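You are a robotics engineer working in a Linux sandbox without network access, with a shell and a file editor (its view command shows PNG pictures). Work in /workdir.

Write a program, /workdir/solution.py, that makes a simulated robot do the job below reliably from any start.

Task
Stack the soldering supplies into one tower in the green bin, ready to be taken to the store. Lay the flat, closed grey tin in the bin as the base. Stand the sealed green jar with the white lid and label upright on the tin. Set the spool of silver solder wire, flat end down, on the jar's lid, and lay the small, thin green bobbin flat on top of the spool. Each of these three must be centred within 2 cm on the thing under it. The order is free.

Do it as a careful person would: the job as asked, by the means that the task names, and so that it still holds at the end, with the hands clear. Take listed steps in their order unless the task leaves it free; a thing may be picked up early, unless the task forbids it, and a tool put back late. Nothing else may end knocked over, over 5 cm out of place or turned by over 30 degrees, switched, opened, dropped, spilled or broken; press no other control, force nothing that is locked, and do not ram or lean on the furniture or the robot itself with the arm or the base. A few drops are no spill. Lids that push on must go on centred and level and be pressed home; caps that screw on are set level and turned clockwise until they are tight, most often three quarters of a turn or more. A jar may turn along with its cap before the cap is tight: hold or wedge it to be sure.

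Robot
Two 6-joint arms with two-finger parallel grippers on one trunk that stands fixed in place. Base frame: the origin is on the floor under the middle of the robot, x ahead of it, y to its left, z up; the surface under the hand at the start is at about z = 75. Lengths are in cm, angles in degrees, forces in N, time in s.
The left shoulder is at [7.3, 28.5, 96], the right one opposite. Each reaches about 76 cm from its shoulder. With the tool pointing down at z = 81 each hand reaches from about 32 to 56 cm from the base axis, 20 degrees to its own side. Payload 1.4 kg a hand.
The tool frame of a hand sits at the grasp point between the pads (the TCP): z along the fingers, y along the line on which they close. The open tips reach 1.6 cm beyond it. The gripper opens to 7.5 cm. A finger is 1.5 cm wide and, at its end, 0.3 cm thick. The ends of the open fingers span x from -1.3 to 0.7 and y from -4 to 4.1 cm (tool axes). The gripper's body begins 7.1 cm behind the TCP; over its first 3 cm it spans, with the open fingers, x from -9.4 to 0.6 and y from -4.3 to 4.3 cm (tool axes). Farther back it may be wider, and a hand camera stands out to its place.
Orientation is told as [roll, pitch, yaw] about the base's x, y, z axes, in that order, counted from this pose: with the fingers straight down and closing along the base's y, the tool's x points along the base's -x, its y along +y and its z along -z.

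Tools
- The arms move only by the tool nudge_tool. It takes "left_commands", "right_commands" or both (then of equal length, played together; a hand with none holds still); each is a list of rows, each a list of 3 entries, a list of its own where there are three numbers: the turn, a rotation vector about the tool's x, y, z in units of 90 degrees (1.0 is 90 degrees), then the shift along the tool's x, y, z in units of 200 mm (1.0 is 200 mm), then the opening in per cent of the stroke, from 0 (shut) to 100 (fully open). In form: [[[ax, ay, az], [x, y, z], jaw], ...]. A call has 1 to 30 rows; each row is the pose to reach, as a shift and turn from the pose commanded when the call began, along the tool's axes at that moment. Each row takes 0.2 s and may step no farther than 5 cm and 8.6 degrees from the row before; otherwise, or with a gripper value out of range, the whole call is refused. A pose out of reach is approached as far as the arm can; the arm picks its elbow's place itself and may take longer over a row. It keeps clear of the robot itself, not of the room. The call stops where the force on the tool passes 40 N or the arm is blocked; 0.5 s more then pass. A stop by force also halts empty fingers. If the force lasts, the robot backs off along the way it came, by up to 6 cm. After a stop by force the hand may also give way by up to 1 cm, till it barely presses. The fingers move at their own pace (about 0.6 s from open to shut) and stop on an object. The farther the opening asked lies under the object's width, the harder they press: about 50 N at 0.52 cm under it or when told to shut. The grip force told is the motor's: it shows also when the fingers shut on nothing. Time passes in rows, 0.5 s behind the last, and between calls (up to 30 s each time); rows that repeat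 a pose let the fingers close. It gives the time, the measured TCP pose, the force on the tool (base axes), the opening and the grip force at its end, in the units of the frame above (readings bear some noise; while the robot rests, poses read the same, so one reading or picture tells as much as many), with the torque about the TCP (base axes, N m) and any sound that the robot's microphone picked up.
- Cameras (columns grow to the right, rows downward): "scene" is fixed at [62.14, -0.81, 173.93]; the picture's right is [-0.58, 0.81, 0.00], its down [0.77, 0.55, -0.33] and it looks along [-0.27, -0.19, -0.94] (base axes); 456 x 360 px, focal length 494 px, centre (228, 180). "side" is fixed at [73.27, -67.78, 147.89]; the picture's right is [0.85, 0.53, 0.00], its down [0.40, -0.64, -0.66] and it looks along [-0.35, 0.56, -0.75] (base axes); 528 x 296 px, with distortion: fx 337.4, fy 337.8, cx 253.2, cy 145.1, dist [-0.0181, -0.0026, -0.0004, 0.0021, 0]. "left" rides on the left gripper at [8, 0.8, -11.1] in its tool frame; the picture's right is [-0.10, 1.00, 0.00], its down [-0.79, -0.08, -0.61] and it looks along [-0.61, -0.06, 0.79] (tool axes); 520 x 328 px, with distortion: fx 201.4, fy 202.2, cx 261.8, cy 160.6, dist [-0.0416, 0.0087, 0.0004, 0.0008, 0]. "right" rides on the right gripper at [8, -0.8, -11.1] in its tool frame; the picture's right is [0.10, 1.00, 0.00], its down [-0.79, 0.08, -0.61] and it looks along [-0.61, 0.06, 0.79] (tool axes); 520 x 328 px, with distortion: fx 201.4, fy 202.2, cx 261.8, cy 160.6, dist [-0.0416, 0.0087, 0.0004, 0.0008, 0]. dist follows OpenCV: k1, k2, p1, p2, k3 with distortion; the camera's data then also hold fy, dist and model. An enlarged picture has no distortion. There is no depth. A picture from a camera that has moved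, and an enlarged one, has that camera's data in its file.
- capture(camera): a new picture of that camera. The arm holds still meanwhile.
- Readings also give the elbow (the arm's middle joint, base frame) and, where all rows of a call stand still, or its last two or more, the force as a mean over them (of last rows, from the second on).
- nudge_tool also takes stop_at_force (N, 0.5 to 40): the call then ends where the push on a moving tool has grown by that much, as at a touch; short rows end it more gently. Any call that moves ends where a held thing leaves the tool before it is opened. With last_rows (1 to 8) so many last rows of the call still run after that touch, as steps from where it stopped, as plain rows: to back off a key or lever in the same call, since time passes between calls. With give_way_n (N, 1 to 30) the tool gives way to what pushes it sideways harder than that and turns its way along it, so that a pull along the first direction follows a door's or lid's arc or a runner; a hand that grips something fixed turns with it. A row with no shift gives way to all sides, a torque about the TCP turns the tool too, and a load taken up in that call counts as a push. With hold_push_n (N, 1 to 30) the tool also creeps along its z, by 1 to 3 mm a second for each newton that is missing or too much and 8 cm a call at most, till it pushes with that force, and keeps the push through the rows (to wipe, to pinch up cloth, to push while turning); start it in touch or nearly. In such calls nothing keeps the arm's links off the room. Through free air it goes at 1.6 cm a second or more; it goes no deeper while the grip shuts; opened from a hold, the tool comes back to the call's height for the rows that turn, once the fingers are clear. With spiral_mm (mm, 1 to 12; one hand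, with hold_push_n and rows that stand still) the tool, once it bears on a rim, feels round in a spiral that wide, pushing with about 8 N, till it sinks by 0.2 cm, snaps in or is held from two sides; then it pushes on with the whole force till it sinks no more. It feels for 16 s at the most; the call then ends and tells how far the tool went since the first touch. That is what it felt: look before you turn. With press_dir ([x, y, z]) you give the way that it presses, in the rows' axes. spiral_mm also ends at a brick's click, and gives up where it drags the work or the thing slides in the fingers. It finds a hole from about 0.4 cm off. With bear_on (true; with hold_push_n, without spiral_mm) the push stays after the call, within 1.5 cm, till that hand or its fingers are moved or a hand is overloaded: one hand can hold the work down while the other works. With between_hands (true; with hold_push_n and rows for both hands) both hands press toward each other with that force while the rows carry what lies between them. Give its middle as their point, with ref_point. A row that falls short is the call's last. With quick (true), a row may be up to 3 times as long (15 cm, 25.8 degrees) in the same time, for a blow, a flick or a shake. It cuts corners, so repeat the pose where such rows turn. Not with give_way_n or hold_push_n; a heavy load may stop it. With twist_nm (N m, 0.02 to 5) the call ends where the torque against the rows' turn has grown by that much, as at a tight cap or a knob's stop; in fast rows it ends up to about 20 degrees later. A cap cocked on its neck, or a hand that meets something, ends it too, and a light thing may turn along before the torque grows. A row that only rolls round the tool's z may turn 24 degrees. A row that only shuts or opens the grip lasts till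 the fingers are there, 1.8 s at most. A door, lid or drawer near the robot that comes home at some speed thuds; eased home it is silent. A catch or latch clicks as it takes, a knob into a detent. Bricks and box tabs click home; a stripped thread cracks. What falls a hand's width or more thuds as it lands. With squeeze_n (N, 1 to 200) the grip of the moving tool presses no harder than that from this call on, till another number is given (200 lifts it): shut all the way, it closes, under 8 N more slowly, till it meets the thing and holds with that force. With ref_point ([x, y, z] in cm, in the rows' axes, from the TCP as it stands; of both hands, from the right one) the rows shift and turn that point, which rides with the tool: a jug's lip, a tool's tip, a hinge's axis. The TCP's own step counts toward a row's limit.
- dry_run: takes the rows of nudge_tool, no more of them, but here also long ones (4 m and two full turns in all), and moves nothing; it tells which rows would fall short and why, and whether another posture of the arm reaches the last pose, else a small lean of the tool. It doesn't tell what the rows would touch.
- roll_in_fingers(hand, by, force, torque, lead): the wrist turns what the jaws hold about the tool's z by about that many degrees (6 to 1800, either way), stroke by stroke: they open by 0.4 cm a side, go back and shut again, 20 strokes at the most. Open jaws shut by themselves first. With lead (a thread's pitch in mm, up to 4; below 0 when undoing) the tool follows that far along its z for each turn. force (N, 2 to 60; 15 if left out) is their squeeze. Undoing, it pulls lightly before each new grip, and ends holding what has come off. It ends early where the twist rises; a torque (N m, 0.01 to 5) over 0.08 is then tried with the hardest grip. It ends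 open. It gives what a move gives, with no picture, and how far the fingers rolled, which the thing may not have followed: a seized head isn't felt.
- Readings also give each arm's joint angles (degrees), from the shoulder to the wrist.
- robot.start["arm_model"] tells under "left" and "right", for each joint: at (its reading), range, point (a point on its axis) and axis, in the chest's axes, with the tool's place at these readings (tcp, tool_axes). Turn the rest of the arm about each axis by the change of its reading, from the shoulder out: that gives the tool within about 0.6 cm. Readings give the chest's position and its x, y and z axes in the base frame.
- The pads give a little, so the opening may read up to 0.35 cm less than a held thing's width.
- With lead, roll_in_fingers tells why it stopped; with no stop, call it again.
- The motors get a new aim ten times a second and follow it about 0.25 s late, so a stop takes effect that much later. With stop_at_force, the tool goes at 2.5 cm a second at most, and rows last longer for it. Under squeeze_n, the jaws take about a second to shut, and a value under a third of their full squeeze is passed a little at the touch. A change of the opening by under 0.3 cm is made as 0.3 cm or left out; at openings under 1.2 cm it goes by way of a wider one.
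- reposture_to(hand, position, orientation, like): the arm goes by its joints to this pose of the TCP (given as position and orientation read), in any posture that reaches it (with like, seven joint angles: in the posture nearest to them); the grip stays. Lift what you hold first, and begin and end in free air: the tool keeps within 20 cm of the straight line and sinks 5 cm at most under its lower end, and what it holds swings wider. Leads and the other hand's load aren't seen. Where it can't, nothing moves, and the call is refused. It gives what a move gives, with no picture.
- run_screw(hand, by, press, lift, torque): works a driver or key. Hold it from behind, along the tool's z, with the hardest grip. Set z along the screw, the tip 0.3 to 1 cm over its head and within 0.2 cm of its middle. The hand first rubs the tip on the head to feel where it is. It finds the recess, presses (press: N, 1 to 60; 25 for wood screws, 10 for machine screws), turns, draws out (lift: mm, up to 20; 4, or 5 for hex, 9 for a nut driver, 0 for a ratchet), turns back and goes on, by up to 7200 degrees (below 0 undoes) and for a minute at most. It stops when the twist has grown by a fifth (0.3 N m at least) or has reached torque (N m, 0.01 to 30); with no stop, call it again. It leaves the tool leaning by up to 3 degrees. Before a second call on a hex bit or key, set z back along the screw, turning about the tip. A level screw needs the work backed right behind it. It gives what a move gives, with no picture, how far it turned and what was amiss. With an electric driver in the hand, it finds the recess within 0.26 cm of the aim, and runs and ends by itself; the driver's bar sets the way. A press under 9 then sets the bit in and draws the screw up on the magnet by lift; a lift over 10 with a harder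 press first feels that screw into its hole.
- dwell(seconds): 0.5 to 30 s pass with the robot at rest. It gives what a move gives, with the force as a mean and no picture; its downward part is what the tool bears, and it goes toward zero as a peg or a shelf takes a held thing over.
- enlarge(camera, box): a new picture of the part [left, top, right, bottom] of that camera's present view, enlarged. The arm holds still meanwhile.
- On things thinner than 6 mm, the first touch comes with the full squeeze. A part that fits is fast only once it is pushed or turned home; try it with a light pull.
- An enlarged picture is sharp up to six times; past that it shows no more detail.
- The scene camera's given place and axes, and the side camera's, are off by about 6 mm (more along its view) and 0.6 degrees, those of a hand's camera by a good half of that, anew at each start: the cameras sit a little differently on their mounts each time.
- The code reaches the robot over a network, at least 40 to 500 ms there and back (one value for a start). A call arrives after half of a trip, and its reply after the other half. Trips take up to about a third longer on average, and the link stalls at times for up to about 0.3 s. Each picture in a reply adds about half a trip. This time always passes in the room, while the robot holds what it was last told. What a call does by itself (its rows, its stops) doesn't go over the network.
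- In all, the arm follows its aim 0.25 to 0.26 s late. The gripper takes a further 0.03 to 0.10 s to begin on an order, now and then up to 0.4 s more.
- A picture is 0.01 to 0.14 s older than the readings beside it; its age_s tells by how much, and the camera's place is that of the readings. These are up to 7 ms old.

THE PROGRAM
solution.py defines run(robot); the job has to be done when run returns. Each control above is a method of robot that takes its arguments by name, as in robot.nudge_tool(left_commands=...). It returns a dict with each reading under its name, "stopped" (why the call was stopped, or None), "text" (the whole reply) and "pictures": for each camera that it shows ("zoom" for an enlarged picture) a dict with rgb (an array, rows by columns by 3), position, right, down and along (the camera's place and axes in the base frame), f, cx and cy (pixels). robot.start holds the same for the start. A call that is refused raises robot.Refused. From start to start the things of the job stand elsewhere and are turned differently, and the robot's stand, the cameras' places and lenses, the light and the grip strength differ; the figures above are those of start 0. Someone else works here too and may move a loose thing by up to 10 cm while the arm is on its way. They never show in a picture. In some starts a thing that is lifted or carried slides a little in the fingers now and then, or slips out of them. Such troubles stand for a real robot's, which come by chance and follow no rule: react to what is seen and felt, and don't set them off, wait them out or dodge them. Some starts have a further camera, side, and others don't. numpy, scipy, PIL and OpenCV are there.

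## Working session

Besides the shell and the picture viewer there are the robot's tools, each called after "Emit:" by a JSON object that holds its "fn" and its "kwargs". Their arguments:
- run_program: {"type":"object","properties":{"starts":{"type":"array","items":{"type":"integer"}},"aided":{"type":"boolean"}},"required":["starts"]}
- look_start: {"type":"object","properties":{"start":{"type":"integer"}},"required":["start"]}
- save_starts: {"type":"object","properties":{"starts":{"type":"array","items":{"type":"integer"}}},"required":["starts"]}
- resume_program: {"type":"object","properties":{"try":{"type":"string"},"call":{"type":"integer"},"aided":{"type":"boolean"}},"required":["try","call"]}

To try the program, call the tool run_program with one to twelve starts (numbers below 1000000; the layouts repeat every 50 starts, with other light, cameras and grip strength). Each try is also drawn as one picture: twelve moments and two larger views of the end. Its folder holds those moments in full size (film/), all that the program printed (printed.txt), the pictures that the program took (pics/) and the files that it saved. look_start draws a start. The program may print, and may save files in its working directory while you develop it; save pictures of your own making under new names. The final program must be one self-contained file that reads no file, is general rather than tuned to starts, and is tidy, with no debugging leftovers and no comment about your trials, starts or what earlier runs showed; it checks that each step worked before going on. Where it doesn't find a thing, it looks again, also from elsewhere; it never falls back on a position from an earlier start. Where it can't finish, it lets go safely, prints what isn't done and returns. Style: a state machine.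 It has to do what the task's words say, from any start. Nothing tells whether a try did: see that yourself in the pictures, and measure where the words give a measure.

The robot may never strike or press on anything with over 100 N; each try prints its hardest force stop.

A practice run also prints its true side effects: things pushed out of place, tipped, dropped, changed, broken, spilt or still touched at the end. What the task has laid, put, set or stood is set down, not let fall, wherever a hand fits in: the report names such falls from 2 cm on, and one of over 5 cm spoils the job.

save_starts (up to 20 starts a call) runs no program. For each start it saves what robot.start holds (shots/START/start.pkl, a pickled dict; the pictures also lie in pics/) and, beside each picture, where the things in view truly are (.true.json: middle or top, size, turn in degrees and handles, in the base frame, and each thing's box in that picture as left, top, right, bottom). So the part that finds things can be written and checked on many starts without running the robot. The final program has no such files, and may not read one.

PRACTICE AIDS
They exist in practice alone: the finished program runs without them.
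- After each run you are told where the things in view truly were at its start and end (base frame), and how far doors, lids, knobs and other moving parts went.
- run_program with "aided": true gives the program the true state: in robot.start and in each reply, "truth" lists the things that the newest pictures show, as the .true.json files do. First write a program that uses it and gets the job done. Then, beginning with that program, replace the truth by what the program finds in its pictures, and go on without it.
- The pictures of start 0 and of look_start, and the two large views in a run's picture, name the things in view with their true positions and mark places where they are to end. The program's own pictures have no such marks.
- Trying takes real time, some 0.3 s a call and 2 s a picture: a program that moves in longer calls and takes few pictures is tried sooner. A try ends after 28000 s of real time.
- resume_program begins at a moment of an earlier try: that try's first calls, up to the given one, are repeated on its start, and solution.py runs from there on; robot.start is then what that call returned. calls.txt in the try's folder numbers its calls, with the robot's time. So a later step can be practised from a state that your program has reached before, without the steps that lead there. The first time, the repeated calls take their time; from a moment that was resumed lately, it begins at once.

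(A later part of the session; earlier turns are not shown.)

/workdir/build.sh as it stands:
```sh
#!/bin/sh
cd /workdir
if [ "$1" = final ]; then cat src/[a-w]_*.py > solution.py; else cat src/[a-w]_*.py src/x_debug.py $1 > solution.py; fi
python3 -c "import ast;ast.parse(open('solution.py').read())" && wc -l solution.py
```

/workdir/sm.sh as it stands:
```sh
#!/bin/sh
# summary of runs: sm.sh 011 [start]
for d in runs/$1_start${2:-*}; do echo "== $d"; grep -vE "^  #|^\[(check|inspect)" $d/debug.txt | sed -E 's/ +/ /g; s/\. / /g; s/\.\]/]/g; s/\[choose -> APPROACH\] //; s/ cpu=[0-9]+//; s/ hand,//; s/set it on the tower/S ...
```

```bash
cd /workdir && ./build.sh src/x_exp6.py && cat src/e_plan.py
```

```text
2272 solution.py


# ---------------------------------------------------------------------------
# Planning
# ---------------------------------------------------------------------------

SHELF_SETBACK, SHELF_HEIGHTS, BENCH_DEPTH, PLATFORM_FRONT = 40.3, (101.8, 105.3), 68.0, 16.2
LEANS = np.array([-10, 0, 8, 15, 20, 25, 30, 34, 38, 41, 44, 47, 50])
RIGHTING_LEANS = np.array([-46, -42, -38, -34, -30, 44, 48, 52, 56, 60])
BIN_PLAY = 3.6  # the bin may stay this far from where it stood
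RAKE_RUN_UP = 1.3  # the fingertips come down this far beside an edge that they are to push
EASY, EXTRA_MOVE = 7.0, 3.0  # costs: of a move that needs no second thought, and of making one move more
SPOT_WEIGHTS = np.array([1, 1, 1, 0.15, 0.3, 0.3])


class Furniture:
    """The shelf over the back of the bench, the wall behind it, and the robot's own platform and mast."""

    def __init__(self, front):
        self.front = front
        self.solids = [Box([front + SHELF_SETBACK, -150, SHELF_HEIGHTS[0]], [200, 150, SHELF_HEIGHTS[1]]),
                       Box([front + SHELF_SETBACK + 7, -150, SHELF_HEIGHTS[1]], [200, 150, 120]),
                       Box([front + BENCH_DEPTH, -150, 0], [200, 150, 150]),
                       Box([-9, -44.5, 78], [PLATFORM_FRONT, 44.5, 86.5]), Box([-10, -5, 80], [1, 5, 170])]


class Purpose(enum.Enum):
    STACK = "set it on the tower"
    RELAY = "put it down at a better place"
    RIGHT = "stand it up"
    RAKE = "push it to where it can be gripped"
    SLIDE = "slide it along the bench"


@dataclasses.dataclass
class Move:
    """A hand takes a thing, which lies at `origin`, at one spot and leaves it, at `target`, at another."""

    cost: float
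    purpose: Purpose
    hand: object
    shape: Shape
    take: np.ndarray
    leave: np.ndarray
    origin: np.ndarray
    target: np.ndarray


def cheapest(moves):
    return min((move for move in moves if move and np.isfinite(move.cost)), key=lambda move: move.cost, default=None)


def displaced(spots, shift):
    return spots + np.concatenate([shift, np.zeros_like(shift)], -1)


def opening_for(shape):
    return min(STROKE, shape.width + 2.2)


def tower_z(level):
    return BENCH_Z + BIN.floor + sum(shape.height for shape in TOWER[:level])


def lift_over(shape, foot_z):
    """How far a hand must rise from a thing to be clear of it, and to bring it over the bin's rim."""
    over_rim = BENCH_Z + BIN.height + 1.5 - foot_z if foot_z > BENCH_Z + 0.2 else 0.0
    return max(shape.height - shape.tip + 1.0, over_rim)


def gap_to(body, centres, radii):
    """Least distance from each row of spheres to a body (no more than 6 cm is told)."""
    offsets = centres - body.place
    near = (offsets[..., 2] - radii < body.shape.height + 8.5) & (
        np.hypot(offsets[..., 0], offsets[..., 1]) - radii < body.shape.radius + 6)
    points = offsets[near] @ body.pose[:3, :3]
    gaps = np.full(near.shape, 20.0)
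    gaps[near] = np.min([solid.distance(points) for solid in body.shape.solids], axis=0)
    return np.minimum((gaps - radii).min(-1), 6.0)


def ways_to_hold(shape, righting):
    """Rows of: lean, distance behind the thing's middle, yaw against its own. Righting adds a quarter turn of lean."""
    if righting:
        leans = RIGHTING_LEANS - (90 * np.sign(RIGHTING_LEANS) if shape.round else 0)
        return np.column_stack([leans, 0 * leans, (0 if shape.round else 180) * (leans > 0)])
    if shape in TOPPLED:
        return grid([0, 15, 30], [0], [0, 90, 180, 270])
    return grid(LEANS, [0, 1.5, 3.0] if shape is TIN else [0], [0])


def grip_spots(hand, shape, poses, turns=np.arange(-105, 106, 15), righting=False):
    """Spots at which a thing can be gripped (its poses x ways to hold it x yaws), and a cost for each way."""
    places = poses[:, None, None, :3, 3]
    lean, offset, turn = ways_to_hold(shape, righting).T[..., None]
    if shape.round:
        yaws = hand.bearing(places) + np.asarray(turns)
    else:
        yaws = yaw_of(poses)[:, None, None] + turn + ([0, 180] if shape is TIN else [0])
    ahead = offset + (0.3 if shape.tip > 1 else 0.1 + 0.85 * np.sin(np.radians(lean)))
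    tip = max(shape.tip, 0.4 if poses[0, 2, 3] > BENCH_Z + 1 else 0.0)  # not down beside a thing that bears it
    tcp = places - ahead[..., None] * heading(yaws) + (tip + tip_depth(lean))[..., None] * UP
    return spots_at(tcp, yaws, lean), (offset / 2) ** 2


def pushed(body, contacts, shifts):
    """Where a flat thing gets to when it is pushed at each contact by each shift: steps x pushes poses."""
    yaw, arm = np.full(len(contacts), yaw_of(body.pose)), local(body.pose, contacts)
    track = []
    for part in np.arange(1, 5) / 4:
        lever = arm[:, :1] * heading(yaw) + arm[:, 1:2] * heading(yaw + 90)
        yaw = yaw + np.degrees(np.cross(lever, shifts / 4)[:, 2] / (body.shape.radius ** 2 + dot(arm, arm)))
        lever = arm[:, :1] * heading(yaw) + arm[:, 1:2] * heading(yaw + 90)
        track.append(upright(contacts + part * shifts - lever, yaw))
    return np.array(track)


class Layout:
    """The bench as it is, or as it would be, and what the hands can do in it."""

    def __init__(self, hands, furniture, things):
        self.hands, self.furniture, self.things = hands, furniture, things

    def without(self, *shapes):
        return Layout(self.hands, self.furniture, {s: b for s, b in self.things.items() if s not in shapes})

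    def after(self, shape, target):
        """The layout once a thing has gone to a target, with all that is in it."""
        motion = target @ inverse(self.things[shape].pose)
        changed = {s: Body(s, motion @ b.pose, b.doubt) for s, b in self.things.items()
                   if s is shape or (shape is BIN and self.in_bin(b.place))}
        return Layout(self.hands, self.furniture, self.things | changed)

    def in_bin(self, place):
        return BIN in self.things and (abs(local(self.things[BIN].pose, place)[:2]) < BIN.inner).all()

    def under(self, place):
        """The things that bear one standing at a place."""
        return [s for s, b in self.things.items() if s in TOWER and b.place[2] + s.height < place[2] + 0.5
                and gap_to(b, np.array([[*place[:2], b.middle[2]]]), 0.0) < 0.5]

    def over(self, shape):
        """The things that stand on one, the topmost first."""
        above = [s for s, b in self.things.items() if s in TOWER and shape in self.under(b.place)]
        return sorted(above, key=lambda s: -self.things[s].place[2])

    def room_round(self, shape, poses):
        """Distance from a thing at each pose to the nearest other thing."""
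        centres = carry(poses, shape.spheres[:, :3])
        gaps = [gap_to(body, centres, shape.spheres[:, 3]) for body in self.without(shape).things.values()]
        return np.min([np.full(centres.shape[:-2], 6.0)] + gaps, axis=0)

    def slack(self, hand, spots, opening, touching=()):
        """What each spot has to spare (cm) in reach and in distance from everything about."""
        poses = tool_pose(spots)
        slack = 1.5 * Posture(hand.base, poses).spare
        within = slack > -1
        if not within.any():
            return slack
        centres, radii = Posture(hand.base, poses[within]).spheres(hand.side, opening)
        rest = slice(2 * len(FINGER_SPHERES), None)
        radii[rest] += 0.4
        gaps = [slack[within], 2 * (centres[:, rest, 2] - radii[rest] - BENCH_Z).min(1)]
        gaps += [(solid.distance(centres) - radii).min(1) - 0.3 for solid in self.furniture.solids]
        for shape, body in self.things.items():
            part = rest if shape in touching else slice(None)
            gaps.append(gap_to(body, centres[:, part], radii[part]) + (0.6 if shape in touching else -0.15))
        slack[within] = np.min(gaps, axis=0)
        return slack

    def strain(self, hand, spots, shifts, opening, touching=()):
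        """The cost of using each spot at all the given shifts from it; endless where one is not possible."""
        slack = np.full(len(spots), 9.0)
        for shift in shifts:
            alive = slack > 0
            slack[alive] = np.minimum(slack[alive], self.slack(hand, displaced(spots, shift)[alive], opening, touching))
        roll = Posture(hand.base, tool_pose(spots)).roll
        cost = ((spots[:, 4] - 20) / 22) ** 2 + (roll / 65) ** 2 + 1.5 * np.maximum(2.0 - slack, 0) ** 2
        for spot in hand.bad_spots:
            cost += 5 * np.exp(-((wrap(spots - spot) * SPOT_WEIGHTS) ** 2).sum(1) / 25)
        return np.where(slack > 0, cost + (0.4 if hand.parked else 0.0), np.inf)

    # -- taking and leaving ---------------------------------------------------

    def grip_strain(self, hand, shape, spots, place):
        lift = lift_over(shape, place[2])
        shifts = [part * lift * UP for part in ((0, 1, 0.5) if lift > 3 else (0, 1))]
        return self.without(shape).strain(hand, spots, shifts, opening_for(shape), self.under(place))

    def grips(self, hand, shape, poses, **options):
        """For each pose of a thing and each way to hold it: the best spot's cost, and that spot."""
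        spots, cost = grip_spots(hand, shape, poses, **options)
        cost = cost + self.grip_strain(hand, shape, spots.reshape(-1, 6), poses[0, :3, 3]).reshape(spots.shape[:3])
        return cost.min(2), np.take_along_axis(spots, cost.argmin(2)[..., None, None], 2)[:, :, 0]

    def transfer(self, purpose, shape, targets, extra, **options):
        """The best way to take a thing from where it is to one of the targets, each of which has an extra cost."""
        moves, origin, righting = [], self.things[shape].pose, purpose is Purpose.RIGHT
        for hand in self.hands:
            take_cost, take = self.grips(hand, shape, origin[None], righting=righting)
            if np.isfinite(take_cost).any() and len(targets):
                load = shape.twin if righting else shape
                leave_cost, leave = self.without(shape).grips(hand, load, targets, righting=righting, **options)
                cost = take_cost + leave_cost + extra[:, None]
                i, way = np.unravel_index(cost.argmin(), cost.shape)
                moves.append(Move(cost[i, way], purpose, hand, shape, take[0, way], leave[i, way], origin, targets[i]))
        return cheapest(moves)

    def leaving_spot(self, move):
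        """The spot that sets the load, as it now sits in the fingers, level on its target; or None."""
        hand, place = move.hand, move.target[:3, 3]
        if self.without(*self.under(place)).room_round(move.shape, move.target[None])[0] < 0:
            return None
        turn, tilt = grid([0, -5, 5] if move.shape is TIN else [0, -12, 12, -24, 24], np.arange(-21, 22, 1.5)).T
        spots = spots_at(np.zeros(3), move.leave[3] + turn, spot_of(inverse(hand.grip))[4] + tilt)
        spots[:, :3] = place - (tool_pose(spots) @ hand.grip)[:, :3, 3]
        for margin in (0.0, 0.7):
            cost = self.grip_strain(hand, move.shape, displaced(spots, margin * UP), place)
            cost += (tilt / 2.5) ** 2 + (turn / turn.max()) ** 2
            if np.isfinite(cost).any():
                return spots[cost.argmin()]
        return None

    # -- the tower's site -----------------------------------------------------

    def building_cost(self, places, level):
        """The cost of setting down everything from a level up, for a tower at each place."""
        bare = self.without(*TOWER)
        total = np.zeros(len(places))
        for level in range(level, len(TOWER)):
            poses = upright(np.column_stack([places[:, :2], np.full(len(places), tower_z(level))]))
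            costs = [bare.grips(hand, TOWER[level], poses, turns=[-30, 0, 30])[0] for hand in self.hands]
            total += np.min(costs, (0, 2))
        return total

    def targets(self, level):
        """Poses at which the thing of a level may be left, and what each costs for the rest of the tower."""
        if level:
            return upright([*self.things[TOWER[level - 1]].place[:2], tower_z(level)])[None], np.zeros(1)
        offsets, yaws = grid([-3.4, -1.7, 0], [-2.2, 0, 2.2], [BIN.floor]), np.arange(-60.0, 61, 10)
        poses = upright(offsets[:, None], yaws)
        corners = carry(poses, grid([-5, 5], [-2.75, 2.75], [0]))
        room = (BIN.inner - abs(corners[..., :2])).min((2, 3))
        later = self.building_cost(carry(self.things[BIN].pose, offsets), 1) + 0.08 * dot(offsets, offsets)
        cost = later[:, None] + 2.5 * np.maximum(1.8 - room, 0) ** 2
        usable = (room > 0.7) & np.isfinite(cost)
        return self.things[BIN].pose @ poses[usable], cost[usable]

    def leaving_costs(self, level):
        """For each hand and each way to hold the thing of a level, the cost of building on from there."""
        targets, later = self.targets(level)
        if not len(targets):
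            return np.full((len(self.hands), 1), np.inf)
        return np.array([(self.grips(hand, TOWER[level], targets)[0] + later[:, None]).min(0) for hand in self.hands])

    def stack(self, level):
        targets, later = self.targets(level)
        return self.transfer(Purpose.STACK, TOWER[level], targets, later - min(later, default=0))

    def site_cost(self, level):
        if level:
            return self.building_cost(self.things[TOWER[level - 1]].place[None], level)[0]
        return self.without(*TOWER).leaving_costs(0).min()

    def bin_shift(self, level, home):
        """Where to slide the bin so that the tower is within easy reach; None if it is well where it is."""
        best_cost, best = self.site_cost(level) - (12 if level else 7), None
        pose = self.things[BIN].pose
        for pull, aside in [(3.0, 0), (2.6, 1.5), (2.6, -1.5), *grid([6, 9, 12, 15], [0, 3, -3])]:
            shift = np.array([-pull, aside, 0.0])
            cost = 0.25 * np.linalg.norm(shift) + (5 if np.linalg.norm(pose[:3, 3] + shift - home) > BIN_PLAY else 0)
            if cost < best_cost and pose[0, 3] - pull - 12 > self.furniture.front and self.without(*TOWER).slide(shift):
                cost += 1.5 * len(self.in_bins_way(shift)) + self.after(BIN, shifted(pose, shift)).site_cost(level)
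                if cost < best_cost:
                    best_cost, best = cost, shift
        return best

    def in_bins_way(self, shift):
        track = np.array([shifted(self.things[BIN].pose, part * shift) for part in (0.25, 0.5, 0.75, 1)])
        centres = carry(track, BIN.spheres[:, :3])
        return [s for s in TOWER if s in self.things and not self.in_bin(self.things[s].place)
                and gap_to(self.things[s], centres, BIN.spheres[:, 3]).min() < 1.0]

    def slide(self, shift):
        """The best way to slide the bin by one of its long walls."""
        pose, opening = self.things[BIN].pose, opening_for(BIN)
        x, y, turn, lean = grid([-7.8, -6.5, -4, 0, 4, 6.5, 7.8], [-7.5, 7.5], [0, 180], np.arange(0, 61, 4)).T
        spots = spots_at(carry(pose, np.column_stack([x, y, BIN.tip + tip_depth(lean)])), yaw_of(pose) + turn, lean)
        target, lift, moves = shifted(pose, shift), lift_over(BIN, BENCH_Z) * UP, []
        for hand in self.hands:
            cost = sum(self.after(BIN, shifted(pose, way)).strain(hand, spots, [way, way + lift], opening, [BIN])
                       for way in (0 * shift, shift / 2, shift))
            centres, radii = Posture(hand.base, tool_pose(spots)).spheres(hand.side, opening)
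            cost[gap_to(self.things[BIN], centres, radii) < 0.5] = np.inf
            take = spots[cost.argmin()]
            moves.append(Move(cost.min(), Purpose.SLIDE, hand, BIN, take, displaced(take, shift), pose, target))
        return cheapest(moves)

    # -- moves that only prepare another --------------------------------------

    def free_places(self, shape, later=None):
        """Places on the bench, away from the bin and out of the way of a later move."""
        places = grid(np.arange(max(self.furniture.front + shape.radius + 3, 28), 58, 4), np.arange(-36, 37, 4), [BENCH_Z])
        for middle in [self.things[BIN].place] + ([later.origin[:3, 3], later.target[:3, 3]] if later else []):
            places = places[(abs(places - middle)[:, :2] > [shape.radius + 14, shape.radius + 11]).any(1)]
        if later:
            centres, radii = Posture(later.hand.base, tool_pose([later.take, later.leave])).spheres(later.hand.side, STROKE)
            gaps = cdist(places + shape.height / 2 * UP, centres.reshape(-1, 3)) - np.tile(radii, 2)
            places = places[gaps.min(1) > shape.radius + 3.5]
        return places

    def put_away(self, move):
        """The move, changed so that the load goes onto the nearest free part of the bench; or None."""
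        places = self.free_places(move.shape)
        poses = upright(places, move.hand.bearing(places))
        cost = np.linalg.norm(places - move.hand.pose[:3, 3], axis=1) + 3 * (6 - self.room_round(move.shape, poses)) ** 2
        for target in poses[np.argsort(cost)[:40]]:
            leave = spots_at(target[:3, 3], yaw_of(target), move.leave[4])
            other = dataclasses.replace(move, purpose=Purpose.RELAY, leave=leave, target=target)
            if self.leaving_spot(other) is not None:
                return other
        return None

    def spare_poses(self, shape, hand, turns, later=None):
        """The best poses for a thing on free parts of the bench within a hand's easy reach, and their costs."""
        places = self.free_places(shape, later)
        poses = upright(places[:, None], hand.bearing(places)[:, None] + turns).reshape(-1, 4, 4)
        room, places = self.room_round(shape, poses), poses[:, :3, 3]
        way, reach = np.linalg.norm(places - self.things[shape].place, axis=1), np.hypot(*(places - hand.base).T[:2])
        cost = 0.06 * way + 0.3 * (6 - room) ** 2 + 0.3 * np.maximum(abs(reach - 48) - 10, 0)
        best = [i for i in np.argsort(cost) if room[i] > 2 and way[i] > 3][:40 * len(turns)]
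        return poses[best], cost[best]

    def relay(self, shape, later=None, onward=None):
        """The best way to put a thing on a free part of the bench; `onward` holds its leaving costs, if known."""
        if onward is None:
            onward = np.array([[0.3 * np.linalg.norm(self.things[BIN].place - hand.base)] for hand in self.hands])
            onward -= onward.min()
        builder, onward = min(zip(self.hands, onward), key=lambda pair: pair[1].min())
        poses, cost = self.spare_poses(shape, builder, [-50, -25, 0, 25, 50] if shape is TIN else [0], later)
        if not len(poses):
            return None
        onward = (self.grips(builder, shape, poses, turns=[-30, 0, 30])[0] + onward).min(1)
        return self.transfer(Purpose.RELAY, shape, poses, cost + onward, turns=[-40, 0, 40])

    def stand_up(self, shape):
        return cheapest(self.transfer(Purpose.RIGHT, shape, *self.spare_poses(shape, hand, [0])) for hand in self.hands)

    def righting(self, shape):
        """The best way to stand a toppled thing up, or to lay it so that this can be done."""
        options = [self.stand_up(shape)]
        for hand in self.hands:
            poses, cost = self.spare_poses(shape, hand, [-135, -90, 90, 135, 180])
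            if len(poses):
                onward = self.grips(hand, shape, poses, righting=True)[0].min(1)
                move = self.transfer(Purpose.RELAY, shape, poses, cost + onward - min(onward.min(), 50))
                then = move and self.after(shape, move.target).stand_up(shape)
                options.append(then and dataclasses.replace(move, cost=EXTRA_MOVE + 0.3 * move.cost + then.cost))
        return cheapest(options)

    def ease(self, shape, poses):
        """The most slack that any grip has on a thing at each pose, up to what is ample."""
        best = []
        for hand in self.hands:
            spots = grip_spots(hand, shape, poses)[0][:, 4::6]
            slack = self.without(shape).slack(hand, spots.reshape(-1, 6), opening_for(shape))
            best.append(slack.reshape(len(poses), -1).max(1))
        return np.minimum(np.max(best, axis=0), 3.5)

    def rake(self):
        """The best way to push or hook the tin, with shut fingers, toward where it can be gripped."""
        tin = self.things[TIN]
        rim = np.vstack([grid([-3.8, -2, 0, 2, 3.8], [s * 2.75], [0], [s * 90], [-25, 0, 25], [2.5, 5, 8])
                         for s in (-1, 1)]
                        + [grid([s * 5], [-1.4, 1.4], [0], [90 - s * 90], [-25, 0, 25], [2.5, 5, 8]) for s in (-1, 1)])
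        contacts, outward = carry(tin.pose, rim[:, :3]), yaw_of(tin.pose) + rim[:, 3]
        ways, lengths = -heading(outward + rim[:, 4]), rim[:, 5:]
        track = pushed(tin, contacts, ways * lengths)
        room, room_now = self.room_round(TIN, track).min(0), self.room_round(TIN, tin.pose[None])[0]
        slant = abs(wrap(yaw_of(track[-1]) - yaw_of(tin.pose)) - rim[:, 4])
        ease, ends = self.ease(TIN, track[-1]), track[-1, :, :3, 3]
        gain = ease - self.ease(TIN, tin.pose[None])
        usable = (room > min(1.0, room_now)) & (slant < 36) & (gain > 0.7) & (ends[:, 0] > self.furniture.front + 8)
        usable &= (ease > 1.5) | (ends[:, 0] < tin.place[0] + 0.3)
        stances = np.vstack([grid([-30, 0, 30], [10, 25, 40], [0])]
                            + [grid(side * np.array([70, 90, 105]), [0], -side * np.array([40, 52, 60, 65]))
                               for side in (-1, 1)])
        i, k = grid(np.flatnonzero(usable), range(len(stances))).astype(int).T
        shifts, moves = (ways * (lengths + RAKE_RUN_UP))[i], []
        for hand in self.hands if usable.any() else []:
            tips = (contacts - RAKE_RUN_UP * ways)[i] + 0.6 * UP
            spots = spots_at(tips, hand.bearing(tin.place) + stances[k, 0], stances[k, 1], stances[k, 2])
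            spots[:, :3] -= FINGER_TIP[0, 1] * tool_pose(spots)[:, :3, 2]
            cost = self.strain(hand, spots, [0 * UP, 2.5 * UP, shifts / 2, shifts], 0.0, [TIN])
            cost += (0.25 * lengths[:, 0] + (slant / 25) ** 2 - 1.2 * gain)[i] + (spots[:, 5] / 55) ** 4
            n = cost.argmin()
            moves.append(Move(cost[n], Purpose.RAKE, hand, TIN, spots[n], displaced(spots[n], shifts[n]),
                              tin.pose, track[-1, i[n]]))
        return cheapest(moves)

    def prepare_site(self, level, home):
        """The next step in bringing the bin within reach, if that is needed."""
        shift = self.bin_shift(level, home)
        if shift is None:
            return None
        blockers = self.in_bins_way(shift)
        move = None if blockers else self.slide(shift)
        if not move and not blockers:
            blockers = [s for s in TOWER[level:] if s in self.things and self.without(s).slide(shift)]
        return move or cheapest(self.relay(s, self.without(*TOWER).slide(shift)) for s in blockers)

    def fetch(self, level):
        """The best way to take the thing of a level: straight to the tower, or else to a better place first."""
        direct = self.stack(level)
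        if direct and direct.cost < EASY:
            return direct
        onward = self.leaving_costs(level) - min(self.targets(level)[1], default=0) + EXTRA_MOVE
        return cheapest([direct, self.relay(TOWER[level], onward=onward)])

    def next_move(self, level):
        """What to do next toward setting down the thing of a level; None if nothing helps."""
        clutter = [s for below in TOWER[:level + 1] for s in self.over(below) if s in TOWER[level + 1:]]
        if clutter:
            return self.relay(clutter[0])
        best = self.fetch(level)
        if best and best.cost < EASY:
            return best
        helpers = [self.rake()] if TOWER[level] is TIN else []
        for other in (s for s in TOWER[level + 1:] if s in self.things):
            freed = self.without(other).fetch(level)
            if freed and (not best or freed.cost + EXTRA_MOVE < best.cost):
                helpers.append(self.relay(other, freed))
        options = [best]
        for move in filter(None, helpers):
            then = self.after(move.shape, move.target).fetch(level)
            cost = EXTRA_MOVE + 0.3 * max(move.cost, 0) + 0.2 * move.shape.weight + (then.cost if then else 50)
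            options.append(dataclasses.replace(move, cost=cost))
        return cheapest(options)

    # -- ways through the air -------------------------------------------------

    def flight_slack(self, hand, spots):
        """Slack at each spot with the load and the other arm counted in, and the height of the lowest part."""
        poses = tool_pose(spots)
        layout = self.without(hand.load)
        slack = layout.slack(hand, spots, hand.opening)
        centres, radii = Posture(hand.base, poses).spheres(hand.side, hand.opening)
        lowest = (centres[..., 2] - radii).min(1)
        if hand.load:
            load = carry(poses @ hand.grip, hand.load.spheres[:, :3])
            slack = np.minimum(slack, layout.room_round(hand.load, poses @ hand.grip))
            lowest = np.minimum(lowest, (load[..., 2] - hand.load.spheres[:, 3]).min(1))
        other = next(h for h in self.hands if h is not hand)
        parts, sizes = other.spheres()
        big, bigger = radii > 1.35, sizes > 1.35
        apart = cdist(centres[:, big].reshape(-1, 3), parts[bigger]) - sizes[bigger]
        apart = (apart.min(1).reshape(len(spots), -1) - radii[big]).min(1) - 2.5
        return np.min([slack, apart, lowest - BENCH_Z], axis=0), lowest

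    def route(self, hand, goal):
        """Spots that lead a hand to a goal, well clear of everything and, where it can be, above it; or None."""
        start = spot_of(hand.pose)
        nodes = [start, goal]
        for end in (start, goal):
            away = -heading(np.array([end[3], hand.bearing(end[:3])]))
            nodes += [displaced(end, lift * UP) for lift in (2, 4, 6, 9, 12, 15)]
            nodes += [displaced(end, lift * UP + back * way)
                      for lift, back, way in itertools.product([0, 3, 6, 9, 13], [5, 11], away)]
        random = np.random.default_rng(0)
        between = start + random.uniform(0, 1, (160, 1)) * (goal - start)
        between += random.normal(0, 1, between.shape) * [7, 7, 0, 20, 8, 0] - [3, 0, 0, 0, 0, 0]
        between[:, 2] = random.uniform(83, 97, len(between))
        nodes = np.vstack([nodes, between])
        slack, _ = self.flight_slack(hand, nodes)
        start_slack, goal_slack = slack[:2]
        nodes = nodes[(slack > 0.3) | (np.arange(len(nodes)) < 2)][:110]
        length = cdist(nodes * SPOT_WEIGHTS, nodes * SPOT_WEIGHTS) + 1e-3

        def toll(slack, lowest):
            return 1 + 0.8 * np.maximum(3 - slack, 0) ** 2 + 0.5 * np.clip(BENCH_Z + 8 - lowest, 0, 3)

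        def true_cost(i, j):
            spots = np.linspace(nodes[i], nodes[j], int(length[i, j] / 0.8) + 2)
            slack, lowest = self.flight_slack(hand, spots)
            from_start, from_goal = cdist(nodes[:2] * SPOT_WEIGHTS, spots * SPOT_WEIGHTS)
            least = np.minimum(start_slack + 0.15 * from_start, goal_slack + 0.15 * from_goal) - 0.5
            return np.inf if (slack < np.minimum(least, 0.3)).any() else 3 + length[i, j] * toll(slack, lowest).mean()

        node_toll = np.minimum(toll(*self.flight_slack(hand, nodes)), 4)
        cost = 3 + length * (0.8 + 0.25 * (node_toll[:, None] + node_toll))
        checked = np.zeros(cost.shape, bool)
        for _ in range(700):
            total, before = dijkstra(cost, indices=1, return_predecessors=True)
            if not np.isfinite(total[0]):
                break
            path = [0]
            while path[-1] != 1:
                path.append(before[path[-1]])
            fresh = [(i, j) for i, j in zip(path, path[1:]) if not checked[i, j]]
            if not fresh:
                return nodes[path[1:]]
            for i, j in fresh:
                cost[i, j] = cost[j, i] = true_cost(i, j)
                checked[i, j] = checked[j, i] = True
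            cost[~checked] *= 1.003
        return None

    def vantage(self, hand, spot, lift):
        """A spot about so far above another and, if need be, behind it, from which its hand can look there."""
        lift = max(lift, BENCH_Z + JAR.height + 2.0 - (spot[2] - tip_depth(spot[4])))
        more, back, lean = grid([-3, 0, 2, 4], [1, 4, 7, 10, 14, 18], [0, -8, -16, 8]).T
        places = spot[:3] + (lift + more[:, None]) * UP - back[:, None] * heading(hand.bearing(spot[:3]))
        spots = spots_at(places, spot[3], spot[4] + lean, spot[5])
        slack, lowest = self.flight_slack(hand, spots)
        cost = 0.3 * back + 0.3 * abs(more) + 0.15 * abs(lean) + np.maximum(3 - slack, 0) ** 2
        return spots[(cost + 1.2 * np.maximum(BENCH_Z + JAR.height + 1.5 - lowest, 0)).argmin()]

    def way_out(self, hand):
        """A spot near a hand, mostly above it, at which it has more room."""
        spot = spot_of(hand.pose)
        lift, back = grid([-1.5, 0.1, 2, 4], [0, 3]).T
        spots = displaced(spot, lift[:, None] * UP - back[:, None] * heading(hand.bearing(spot[:3])))
        slack, _ = self.flight_slack(hand, spots)
        return spots[(np.minimum(slack, 3) - 0.1 * abs(lift - 2) - 0.4 * back).argmax()]
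```

Emit:
{"fn": "run_program", "kwargs": {"starts": [79,82], "aided": true}}

```text
start 79: the program ran to its end; ended at 465 s after 262 calls; force stops 0; side effects: none; picture: runs/021_start79/film.png
truly, at the start (base frame, cm): desiccant tin middle [57.0, -19.0, 75.7], turned 26.0 degrees; green pass bin 901 top [67.2, 5.0, 75.4], turned -86.0 degrees; cold paste jar middle [49.2, 3.0, 78.0], turned -30.0 degrees; solder spool middle [50.2, 20.1, 77.0], turned -60.0 degrees; solder wick bobbin middle [39.7, -14.1, 75.4], turned -91.0 degrees; lid middle [49.2, 3.0, 80.6], turned -30.0 degrees; pin headers box middle [50.0, -70.0, 78.0], turned -60.0 degrees; green pass bin middle [67.2, 5.0, 78.0], turned -86.0 degrees; small transformer middle [62.5, 36.6, 77.7], turned -88.0 degrees
truly, at the end (base frame, cm): desiccant tin middle [63.2, 4.7, 76.1], turned 52.0 degrees; cold paste jar middle [63.2, 4.8, 79.8], turned -12.0 degrees; solder spool middle [63.1, 4.8, 85.1], turned 106.0 degrees; solder wick bobbin middle [63.0, 5.0, 87.6], turned -66.0 degrees; pin headers box middle [50.0, -70.0, 78.0], turned -60.0 degrees; small transformer middle [62.0, 43.5, 77.7], turned -79.0 degrees; black antistatic tray middle [62.2, 40.0, 76.2], turned -83.0 degrees; small transformer middle [62.5, 36.6, 77.7], turned -88.0 degrees

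start 82: the program ran to its end; ended at 149 s after 82 calls; force stops 0; side effects: paste cold1 tipped; paste cold1 was dropped, not set down; picture: runs/021_start82/film.png
truly, at the start (base frame, cm): desiccant tin middle [48.3, 1.0, 75.7], turned -119.0 degrees; green pass bin 901 top [55.0, 20.7, 75.4], turned -86.0 degrees; cold paste jar middle [37.0, 18.7, 78.0], turned -30.0 degrees; solder spool middle [29.0, 38.4, 77.0], turned -145.0 degrees; solder wick bobbin middle [31.1, -2.2, 75.4], turned -91.0 degrees; lid middle [37.0, 18.7, 80.6], turned -30.0 degrees; green pass bin middle [55.0, 20.7, 78.0], turned -86.0 degrees; small transformer middle [50.3, 52.3, 77.7], turned -88.0 degrees; pin headers box middle [50.0, -70.0, 78.0], turned -60.0 degrees; black antistatic tray middle [50.0, 55.7, 76.2], turned -83.0 degrees; small transformer middle [49.8, 59.2, 77.7], turned -79.0 degrees
truly, at the end (base frame, cm): desiccant tin middle [53.3, 20.6, 76.1], turned -45.0 degrees; green pass bin 901 top [55.0, 20.7, 75.4], turned -86.0 degrees; solder spool middle [29.0, 38.4, 77.0], turned -145.0 degrees; solder wick bobbin middle [31.1, -2.2, 75.4], turned -91.0 degrees; small transformer middle [50.3, 52.3, 77.7], turned -88.0 degrees; small transformer middle [49.8, 59.2, 77.7], turned -79.0 degrees; black antistatic tray middle [50.0, 55.7, 76.2], turned -83.0 degrees; pin headers box middle [50.0, -70.0, 78.0], turned -60.0 degrees; green pass bin middle [55.0, 20.7, 78.0], turned -86.0 degrees
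```

```bash
cd /workdir && ./sm.sh 021; sed -n 1,70p runs/021_start82/debug.txt | cut -c1-220
```

```text
== runs/021_start79
[survey -> CHOOSE] t=22 front 24.0 bin[66.3 4.1 75 ] tin[ 55.8 -19.4 75 ] spo[49.5 19.5 75 ] bob[ 38.5 -14.8 75 ] jar[48.4 2.6 75 ] tra[59.6 37.5 75 ] mounts [[7.43, 0.78, -10.42], [8.51, -0.92, -11.15]]
LAY 10.813640775934722 [48.15 2.39 78.2 37.43 52 0 ] [ 42.27 -4.24 78 125.66 -38 0 ]
TURN 0.5079332991993155 [41.77 -4.16 78.21 36.23 15 0 ] [39.35 -0.29 78.21 76.51 15 0 ]
[approach -> CHOOSE] t=67
LAY 11.914044942532268 [49.47 19.23 77.7 47.29 52 0 ] [ 30.09 -8.25 77.83 123.31 -38 0 ]
TURN 1.292749290294557 [29.56 -8.13 78.04 33.8 15 0 ] [ 30.28 -20.13 78.04 24.82 15 0 ]
LAID 77 [('toppled jar', array([41.27, -4.35, 75 ]), np.float64(125.448976585595)), ('toppled spool', array([ 30.35, -20.03, 75 ]), np.float64(127.15441863154989))]
[survey -> CHOOSE] t=151 front 24.0 bin[66.6 4.3 75 ] tin[ 55.9 -19.8 75 ] bob[ 38.6 -14.6 75 ] tra[60.6 38.6 75 ] SPO[ 30.6 -20.1 75 ] JAR[41.1 -4.4 75 ] mounts [[7.43, 0.78, -10.42], [8.51, -0.92, -11.15]]
left toppled jar: stand it up
t=151 cost 11.1 take [ 41 -4 78 -54 52 0] leave [ 36 4 78 -115 -38 0]
left toppled spool: stand it up
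t=198 cost 11.4 take [ 30 -20 78 -53 52 0] leave [ 30 16 78 17 -38 0]
left bin: SLIDE t=240 cost 2.2 take [58 11 81 4 36 0] leave [46 14 81 4 36 0]
right tin: STACK t=272 cost 7.7 take [ 56 -20 77 25 34 0] leave [52 7 77 54 34 0]
left jar: STACK t=316 cost 0.8 take [ 35 4 78 -40 20 0] leave [ 52 8 80 -24 20 0]
left spool: STACK t=362 cost 0.2 take [ 31 16 78 -43 25 0] leave [ 52 8 86 -24 25 0]
left bobbin: STACK t=397 cost 0.1 take [ 38 -14 77 -52 25 0] leave [ 52 8 89 -24 25 0]
left bin: SLIDE t=432 cost 1.3 take [46 15 81 4 32 0] leave [56 12 81 4 32 0]
The tower stands in the bin.
== runs/021_start82
[survey -> CHOOSE] t=20 front 25.0 bin[55.3 21.3 75 ] tin[48.5 1.5 75 ] spo[29.2 38.9 75 ] bob[31.5 -1.6 75 ] tra[49.9 57.1 75 ] jar[37.2 19.1 75 ] mounts [[7.83, 0.32, -11.37], [8.19, -0.64, -10.91]]
LAY 11.30831562538709 [ 36.97 19.3 78.2 -33.6 52 0 ] [ 35.03 16.29 78 -77.05 -38 0 ]
 TEXT eft joints allow a turn about the tool's z of: [120.0, -130.0] / chest position: [0.02, 0.01, 96.0] / chest axes: [[1.0, 0.0, 0.0], [0.0, 1.0, 0.0], [0.0, 0.0, 1.0]] / heard: thud, thud / stopped in row 8
Traceback (most recent call last):
 File "solution.py", line 2267, in run
 try: _lay(j,s,rng)
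 ~~~~^^^^^^^^^
 File "solution.py", line 2247, in _lay
 if do(m,True): break
 ~~^^^^^^^^
 File "solution.py", line 2238, in do
 j.carry();j.set_down();h.jaw=STROKE;h.shift(5*UP);return True
 ~~~~~~~^^
 File "solution.py", line 2187, in g
 out=f(self,*a,**k);post(self,out,*a,**k);return out
 File "solution.py", line 2054, in carry
 self.go(hand, self.bench.vantage(hand, self.leaving_spot(), 4.5 + move.shape.tip))
 ~~~~~~~^^^^^^^^^^^^^^^^^^^^^^^^^^^^^^^^^^^^^^^^^^^^^^^^^^^^^^^^^^^^^^^^^^^^^^^^^^^
 File "solution.py", line 1929, in go
 hand.follow(route, 2.0 if hand.load else 3.0)
 ~~~~~~~~~~~^^^^^^^^^^^^^^^^^^^^^^^^^^^^^^^^^^
 File "solution.py", line 2187, in g
 out=f(self,*a,**k);post(self,out,*a,**k);return out
 File "solution.py", line 1571, in follow
 self.play([twisted(read, lead) for read, lead in zip(reads, self.leads(reads))], pace)
 ~~~~~~~~~^^^^^^^^^^^^^^^^^^^^^^^^^^^^^^^^^^^^^^^^^^^^^^^^^^^^^^^^^^^^^^^^^^^^^^^^^^^^^
 File "solution.py", line 1540, in play
 raise Trouble(f"the {self.name} arm {reply['stopped']}")
<run_path>.Trouble: the left arm stopped in row 8 (left hand): the held thing left the tool; the commanded pose is now the measured one
LAY 11.255181308667765 [ 28.97 39.01 77.7 -22.64 -38 0 ] [34.64 19.92 77.83 15.22 52 0 ]
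Traceback (most recent call last):
 File "solution.py", line 2267, in run
 try: _lay(j,s,rng)
 ~~~~^^^^^^^^^
 File "solution.py", line 2247, in _lay
 if do(m,True): break
 ~~^^^^^^^^
 File "solution.py", line 2232, in do
 if j.approach() is State.CHOOSE: return False
 ~~~~~~~~~~^^
 File "solution.py", line 2187, in g
 out=f(self,*a,**k);post(self,out,*a,**k);return out
 File "solution.py", line 1994, in approach
 self.go(hand, self.bench.vantage(hand, move.take, lift_over(move.shape, move.origin[2, 3]) + 3))
 ~~~~~~~^^^^^^^^^^^^^^^^^^^^^^^^^^^^^^^^^^^^^^^^^^^^^^^^^^^^^^^^^^^^^^^^^^^^^^^^^^^^^^^^^^^^^^^^^
 File "solution.py", line 1929, in go
 hand.follow(route, 2.0 if hand.load else 3.0)
 ~~~~~~~~~~~^^^^^^^^^^^^^^^^^^^^^^^^^^^^^^^^^^
 File "solution.py", line 2187, in g
 out=f(self,*a,**k);post(self,out,*a,**k);return out
 File "solution.py", line 1571, in follow
 self.play([twisted(read, lead) for read, lead in zip(reads, self.leads(reads))], pace)
 ~~~~~~~~~^^^^^^^^^^^^^^^^^^^^^^^^^^^^^^^^^^^^^^^^^^^^^^^^^^^^^^^^^^^^^^^^^^^^^^^^^^^^^
 File "solution.py", line 1542, in play
 raise Trouble(f"the {self.load.name} has left the fingers")
<run_path>.Trouble: the toppled jar has left the fingers
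LAID 22 []
[survey -> CHOOSE] t=105 front 25.0 bin[55.4 21.3 75 ] tin[48.4 1.8 75 ] spo[29.3 39 75 ] bob[31.3 -1.7 75 ] tra[50 56 75] mounts [[7.83, 0.32, -11.37], [8.19, -0.64, -10.91]]
left tin: STACK t=105 cost 3.2 take [ 49 2 77 -117 20 0] leave [ 53 21 77 -45 20 0]
Not found: the jar.
Not done: the jar is not in its place in the tower.
Not done: the spool is not in its place in the tower.
Not done: the bobbin is not in its place in the tower.
  #1 r to(1) [ 26. -50.  95. -35.   5.   0.] err [ 0.2  0.  -0. ] 0.3 lead [ 0.2 -0.3 -0.1] [ 0.2 -0.2 -0.7]
  #2 l to(2) [26. 50. 95. 35.  5.  0.] err [-0.1 -0.  -0.2] 0.5 lead [0.1 0.1 0.1] [-0.2  0.  -0.1]
  #4 look [ 0.   0.  -0.4] [ 0.   0.2 -0. ] bin m0.92 s1.0 e+0.4,+0.7 | tra m0.98 s0.9 | tin m0.96 s1.0 e+0.5,+0.4 | jar m0.78 s1.0 e+0.3,+0.5 | spo m0.67 s1.0 e+0.3,+0.8 | bob m0.94 s1.0 e+0.3,+0.4
  #4 look [ 0.3 -0.2 -0.1] [ 0.3 -0.3 -0.1] bin m0.88 s0.6 e+0.3,+0.8 | tin m0.93 s1.0 e+0.3,+0.7 | spo m0.71 s1.0 e+0.2,+0.8 | bob m0.95 s1.0 e+0.4,+0.6 | tra m1.00 s0.6 | jar m0.80 s1.0 e+0.3,+0.6
  #5 l to(1) [ 34.8  18.3  92.  -22.2   8.    0. ] err [ 0.2 -0.1 -0.2] 0.4 lead [ 0.1 -0.1  0. ] [ 0.1  0.1 -0.4]
  #6 look [0.2 0.8 0.1] [ 5.1  1.8 -2.3] bin m0.96 s0.7 e+0.2,+0.6 | tin m0.85 s0.3 e+0.3,+0.6 | bob m0.96 s1.0 e+0.4,+0.6 | tra m1.00 s0.3 | jar m0.86 s1.0 e+0.2,+0.2
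  #7 l to(1) [26. 50. 95. 35.  5.  0.] err [-0.  -0.  -0.1] 0.5 lead [ 0.1  0.1 -0. ] [-0.4 -0.2  0. ]
  #8 r to(1) [33.6  6.8 92.  53.2 17.8  0. ] err [ 0.1 -0.1  0.1] 0.3 lead [-0.2  0.3 -0.4] [-0.1  0.5  0.4]
  #9 look [ 0.3 -0.2 -0.3] [-0.9  0.9 -1.7] bin m0.99 s0.6 e+0.3,+0.6 | tin m0.93 s1.0 e+0.2,+0.5 | spo m0.76 s0.8 e+0.2,+0.5 | tra m0.95 s0.5 | jar m0.81 s0.9 e+0.2,+0.4
[survey -> CHOOSE] t=20 cpu=2 front 25.0 bin[55.3 21.3 75. ] tin[48.5  1.5 75. ] spo[29.2 38.9 75. ] bob[31.5 -1.6 75. ] tra[49.9 57.1 75. ] jar[37.2 19.1 75. ] mounts [[7.83, 0.32, -11.37], [8.19, -0.64, -10.91]]
LAY 11.30831562538709 [ 36.97  19.3   78.2  -33.6   52.     0.  ] [ 35.03  16.29  78.   -77.05 -38.     0.  ]
  #10 r to(1) [ 26. -50.  95. -35.   5.   0.] err [ 0.1  0.  -0.1] 0.3 lead [-0.1 -0.2 -0. ] [ 0.2  0.3 -0.1]
  #11 l to(1) [ 36.   19.6  86.8 -33.6  52.    0. ] err [-0.2  0.1 -0.4] 0.9 lead [-0.2 -0.2 -0.2] [ 0.1 -0.1 -0.8]
  #12 look [-0.   0.4 -0.4] [ 0.  -0.4 -0.4] bin m0.90 s0.8 e+0.3,+0.6 | tin m0.76 s1.0 e+0.2,+0.6 | bob m0.73 s1.0 e+0.4,+0.4 | jar m0.94 s0.8 e+0.2,+0.4
  #13 l to(1) [ 37.   19.2  84.8 -33.6  52.    0. ] err [-0.   0.1 -0.2] 0.7 lead [ 0.3 -0.2  0.2] [-0.2 -0.7  0. ]
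  #14 l to(1) [ 37.   19.2  83.5 -33.6  52.    0. ] err [ 0.5 -0.1  0.4] 1.1 lead [-0.2 -0.1 -0.2] [-0.1  0.3 -0.1]
  #15 look [ 0.  0. -0.] [-0.1 -0.  -0.2] bin m0.96 s0.8 e+0.3,+0.6 | tin m0.82 s0.6 e+0.2,+0.6 | bob m0.95 s1.0 e+0.4,+0.3 | jar m0.92 s0.9 e+0.2,+0.3
  #16 l to(1) [ 37.   19.2  83.1 -33.6  52.    0. ] err [-0.  0.  0.] 0.2 lead [-0.1 -0.1 -0.2] [-0.1  0.5 -0. ]
  #17 l to(1) [ 37.   19.2  78.8 -33.6  52.    0. ] err [ 0.  -0.  -0.1] 0.2 lead [-0.2 -0.1 -0.1] [-0.   0.6  0.1]
  #18 l to(1) [ 37.   19.2  78.2 -33.6  52.    0. ] err [-0.   0.1  0.1] 0.2 lead [-0.1 -0.1 -0.2] [-0.1  0.4  0. ]
  #19 jaws 0.0 -> 6.12 F35.9 z78.25
  #20 l to(1) [ 36.9  19.3  81.2 -33.6  51.7  -0.1] err [ 0.5 -0.2  0.1] 0.7 lead [ 2.3 -0.7  3. ] [-2.  -7.  -0.4]
   TEXT eft joints allow a turn about the tool's z of: [120.0, -130.0] / chest position: [0.02, 0.01, 96.0] / chest axes: [[1.0, 0.0, 0.0], [0.0, 1.0, 0.0], [0.0, 0.0, 1.0]] / heard: thud, thud / stopped in row 8 (left h
Traceback (most recent call last):
  File "solution.py", line 2267, in run
    try: _lay(j,s,rng)
         ~~~~^^^^^^^^^
  File "solution.py", line 2247, in _lay
    if do(m,True): break
       ~~^^^^^^^^
  File "solution.py", line 2238, in do
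    j.carry();j.set_down();h.jaw=STROKE;h.shift(5*UP);return True
    ~~~~~~~^^
  File "solution.py", line 2187, in g
    out=f(self,*a,**k);post(self,out,*a,**k);return out
  File "solution.py", line 2054, in carry
    self.go(hand, self.bench.vantage(hand, self.leaving_spot(), 4.5 + move.shape.tip))
    ~~~~~~~^^^^^^^^^^^^^^^^^^^^^^^^^^^^^^^^^^^^^^^^^^^^^^^^^^^^^^^^^^^^^^^^^^^^^^^^^^^
  File "solution.py", line 1929, in go
    hand.follow(route, 2.0 if hand.load else 3.0)
    ~~~~~~~~~~~^^^^^^^^^^^^^^^^^^^^^^^^^^^^^^^^^^
  File "solution.py", line 2187, in g
    out=f(self,*a,**k);post(self,out,*a,**k);return out
  File "solution.py", line 1571, in follow
    self.play([twisted(read, lead) for read, lead in zip(reads, self.leads(reads))], pace)
    ~~~~~~~~~^^^^^^^^^^^^^^^^^^^^^^^^^^^^^^^^^^^^^^^^^^^^^^^^^^^^^^^^^^^^^^^^^^^^^^^^^^^^^
  File "solution.py", line 1540, in play
    raise Trouble(f"the {self.name} arm {reply['stopped']}")
<run_path>.Trouble: the left arm stopped in row 8 (left hand): the held thing left the tool; the commanded pose is now the measured one
LAY 11.255181308667765 [ 28.97  39.01  77.7  -22.64 -38.     0.  ] [34.64 19.92 77.83 15.22 52.    0.  ]
Traceback (most recent call last):
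  File "solution.py", line 2267, in run
    try: _lay(j,s,rng)
         ~~~~^^^^^^^^^
  File "solution.py", line 2247, in _lay
    if do(m,True): break
       ~~^^^^^^^^
  File "solution.py", line 2232, in do
    if j.approach() is State.CHOOSE: return False
       ~~~~~~~~~~^^
  File "solution.py", line 2187, in g
    out=f(self,*a,**k);post(self,out,*a,**k);return out
  File "solution.py", line 1994, in approach
    self.go(hand, self.bench.vantage(hand, move.take, lift_over(move.shape, move.origin[2, 3]) + 3))
    ~~~~~~~^^^^^^^^^^^^^^^^^^^^^^^^^^^^^^^^^^^^^^^^^^^^^^^^^^^^^^^^^^^^^^^^^^^^^^^^^^^^^^^^^^^^^^^^^
  File "solution.py", line 1929, in go
    hand.follow(route, 2.0 if hand.load else 3.0)
    ~~~~~~~~~~~^^^^^^^^^^^^^^^^^^^^^^^^^^^^^^^^^^
  File "solution.py", line 2187, in g
    out=f(self,*a,**k);post(self,out,*a,**k);return out
```

View /workdir/runs/021_start82/film.png

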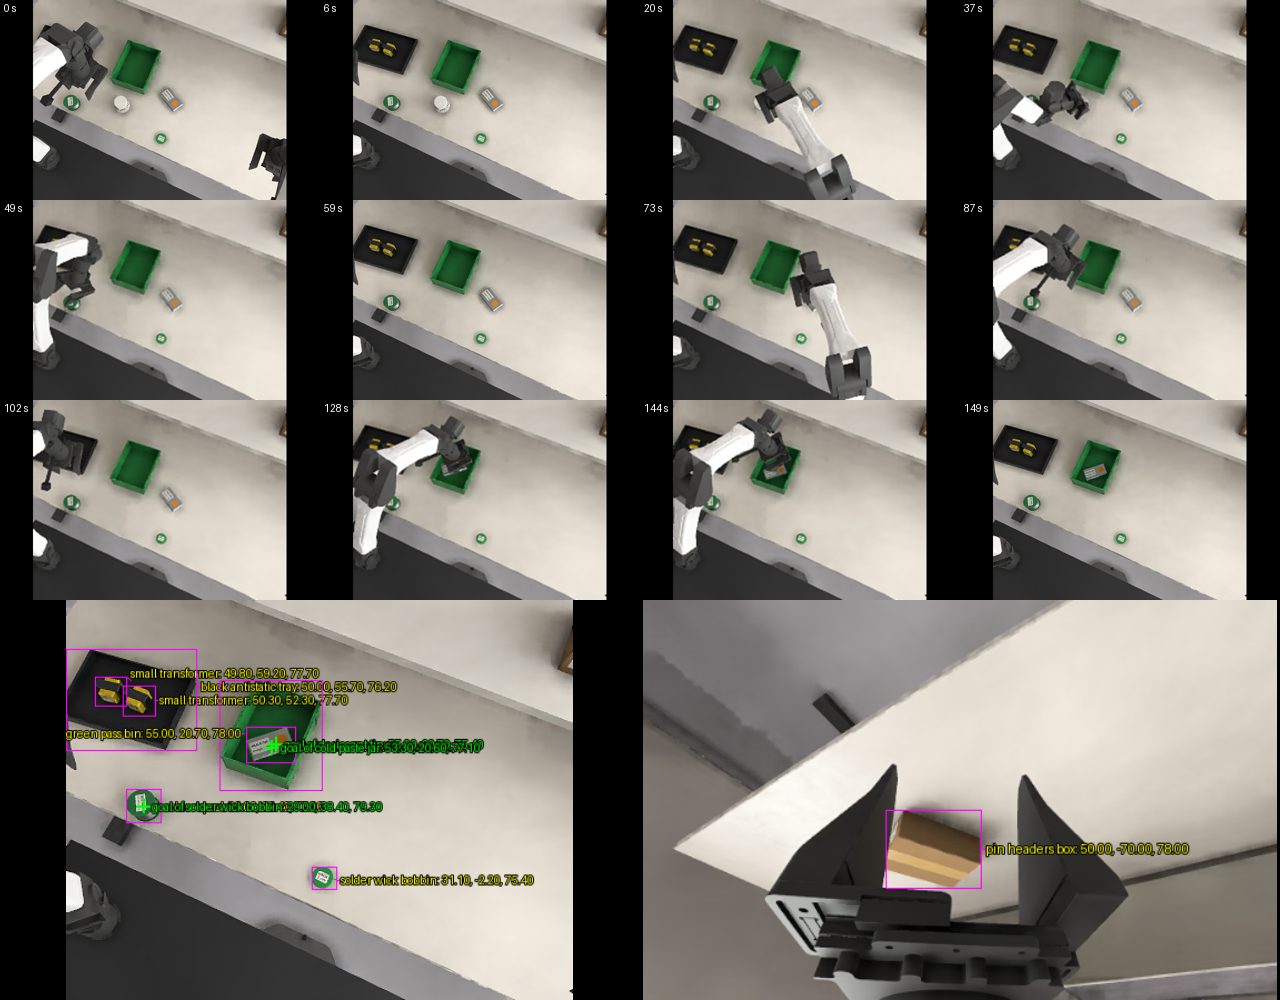

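```bash
cd /workdir && ./build.sh
```

```text
2226 solution.py
```

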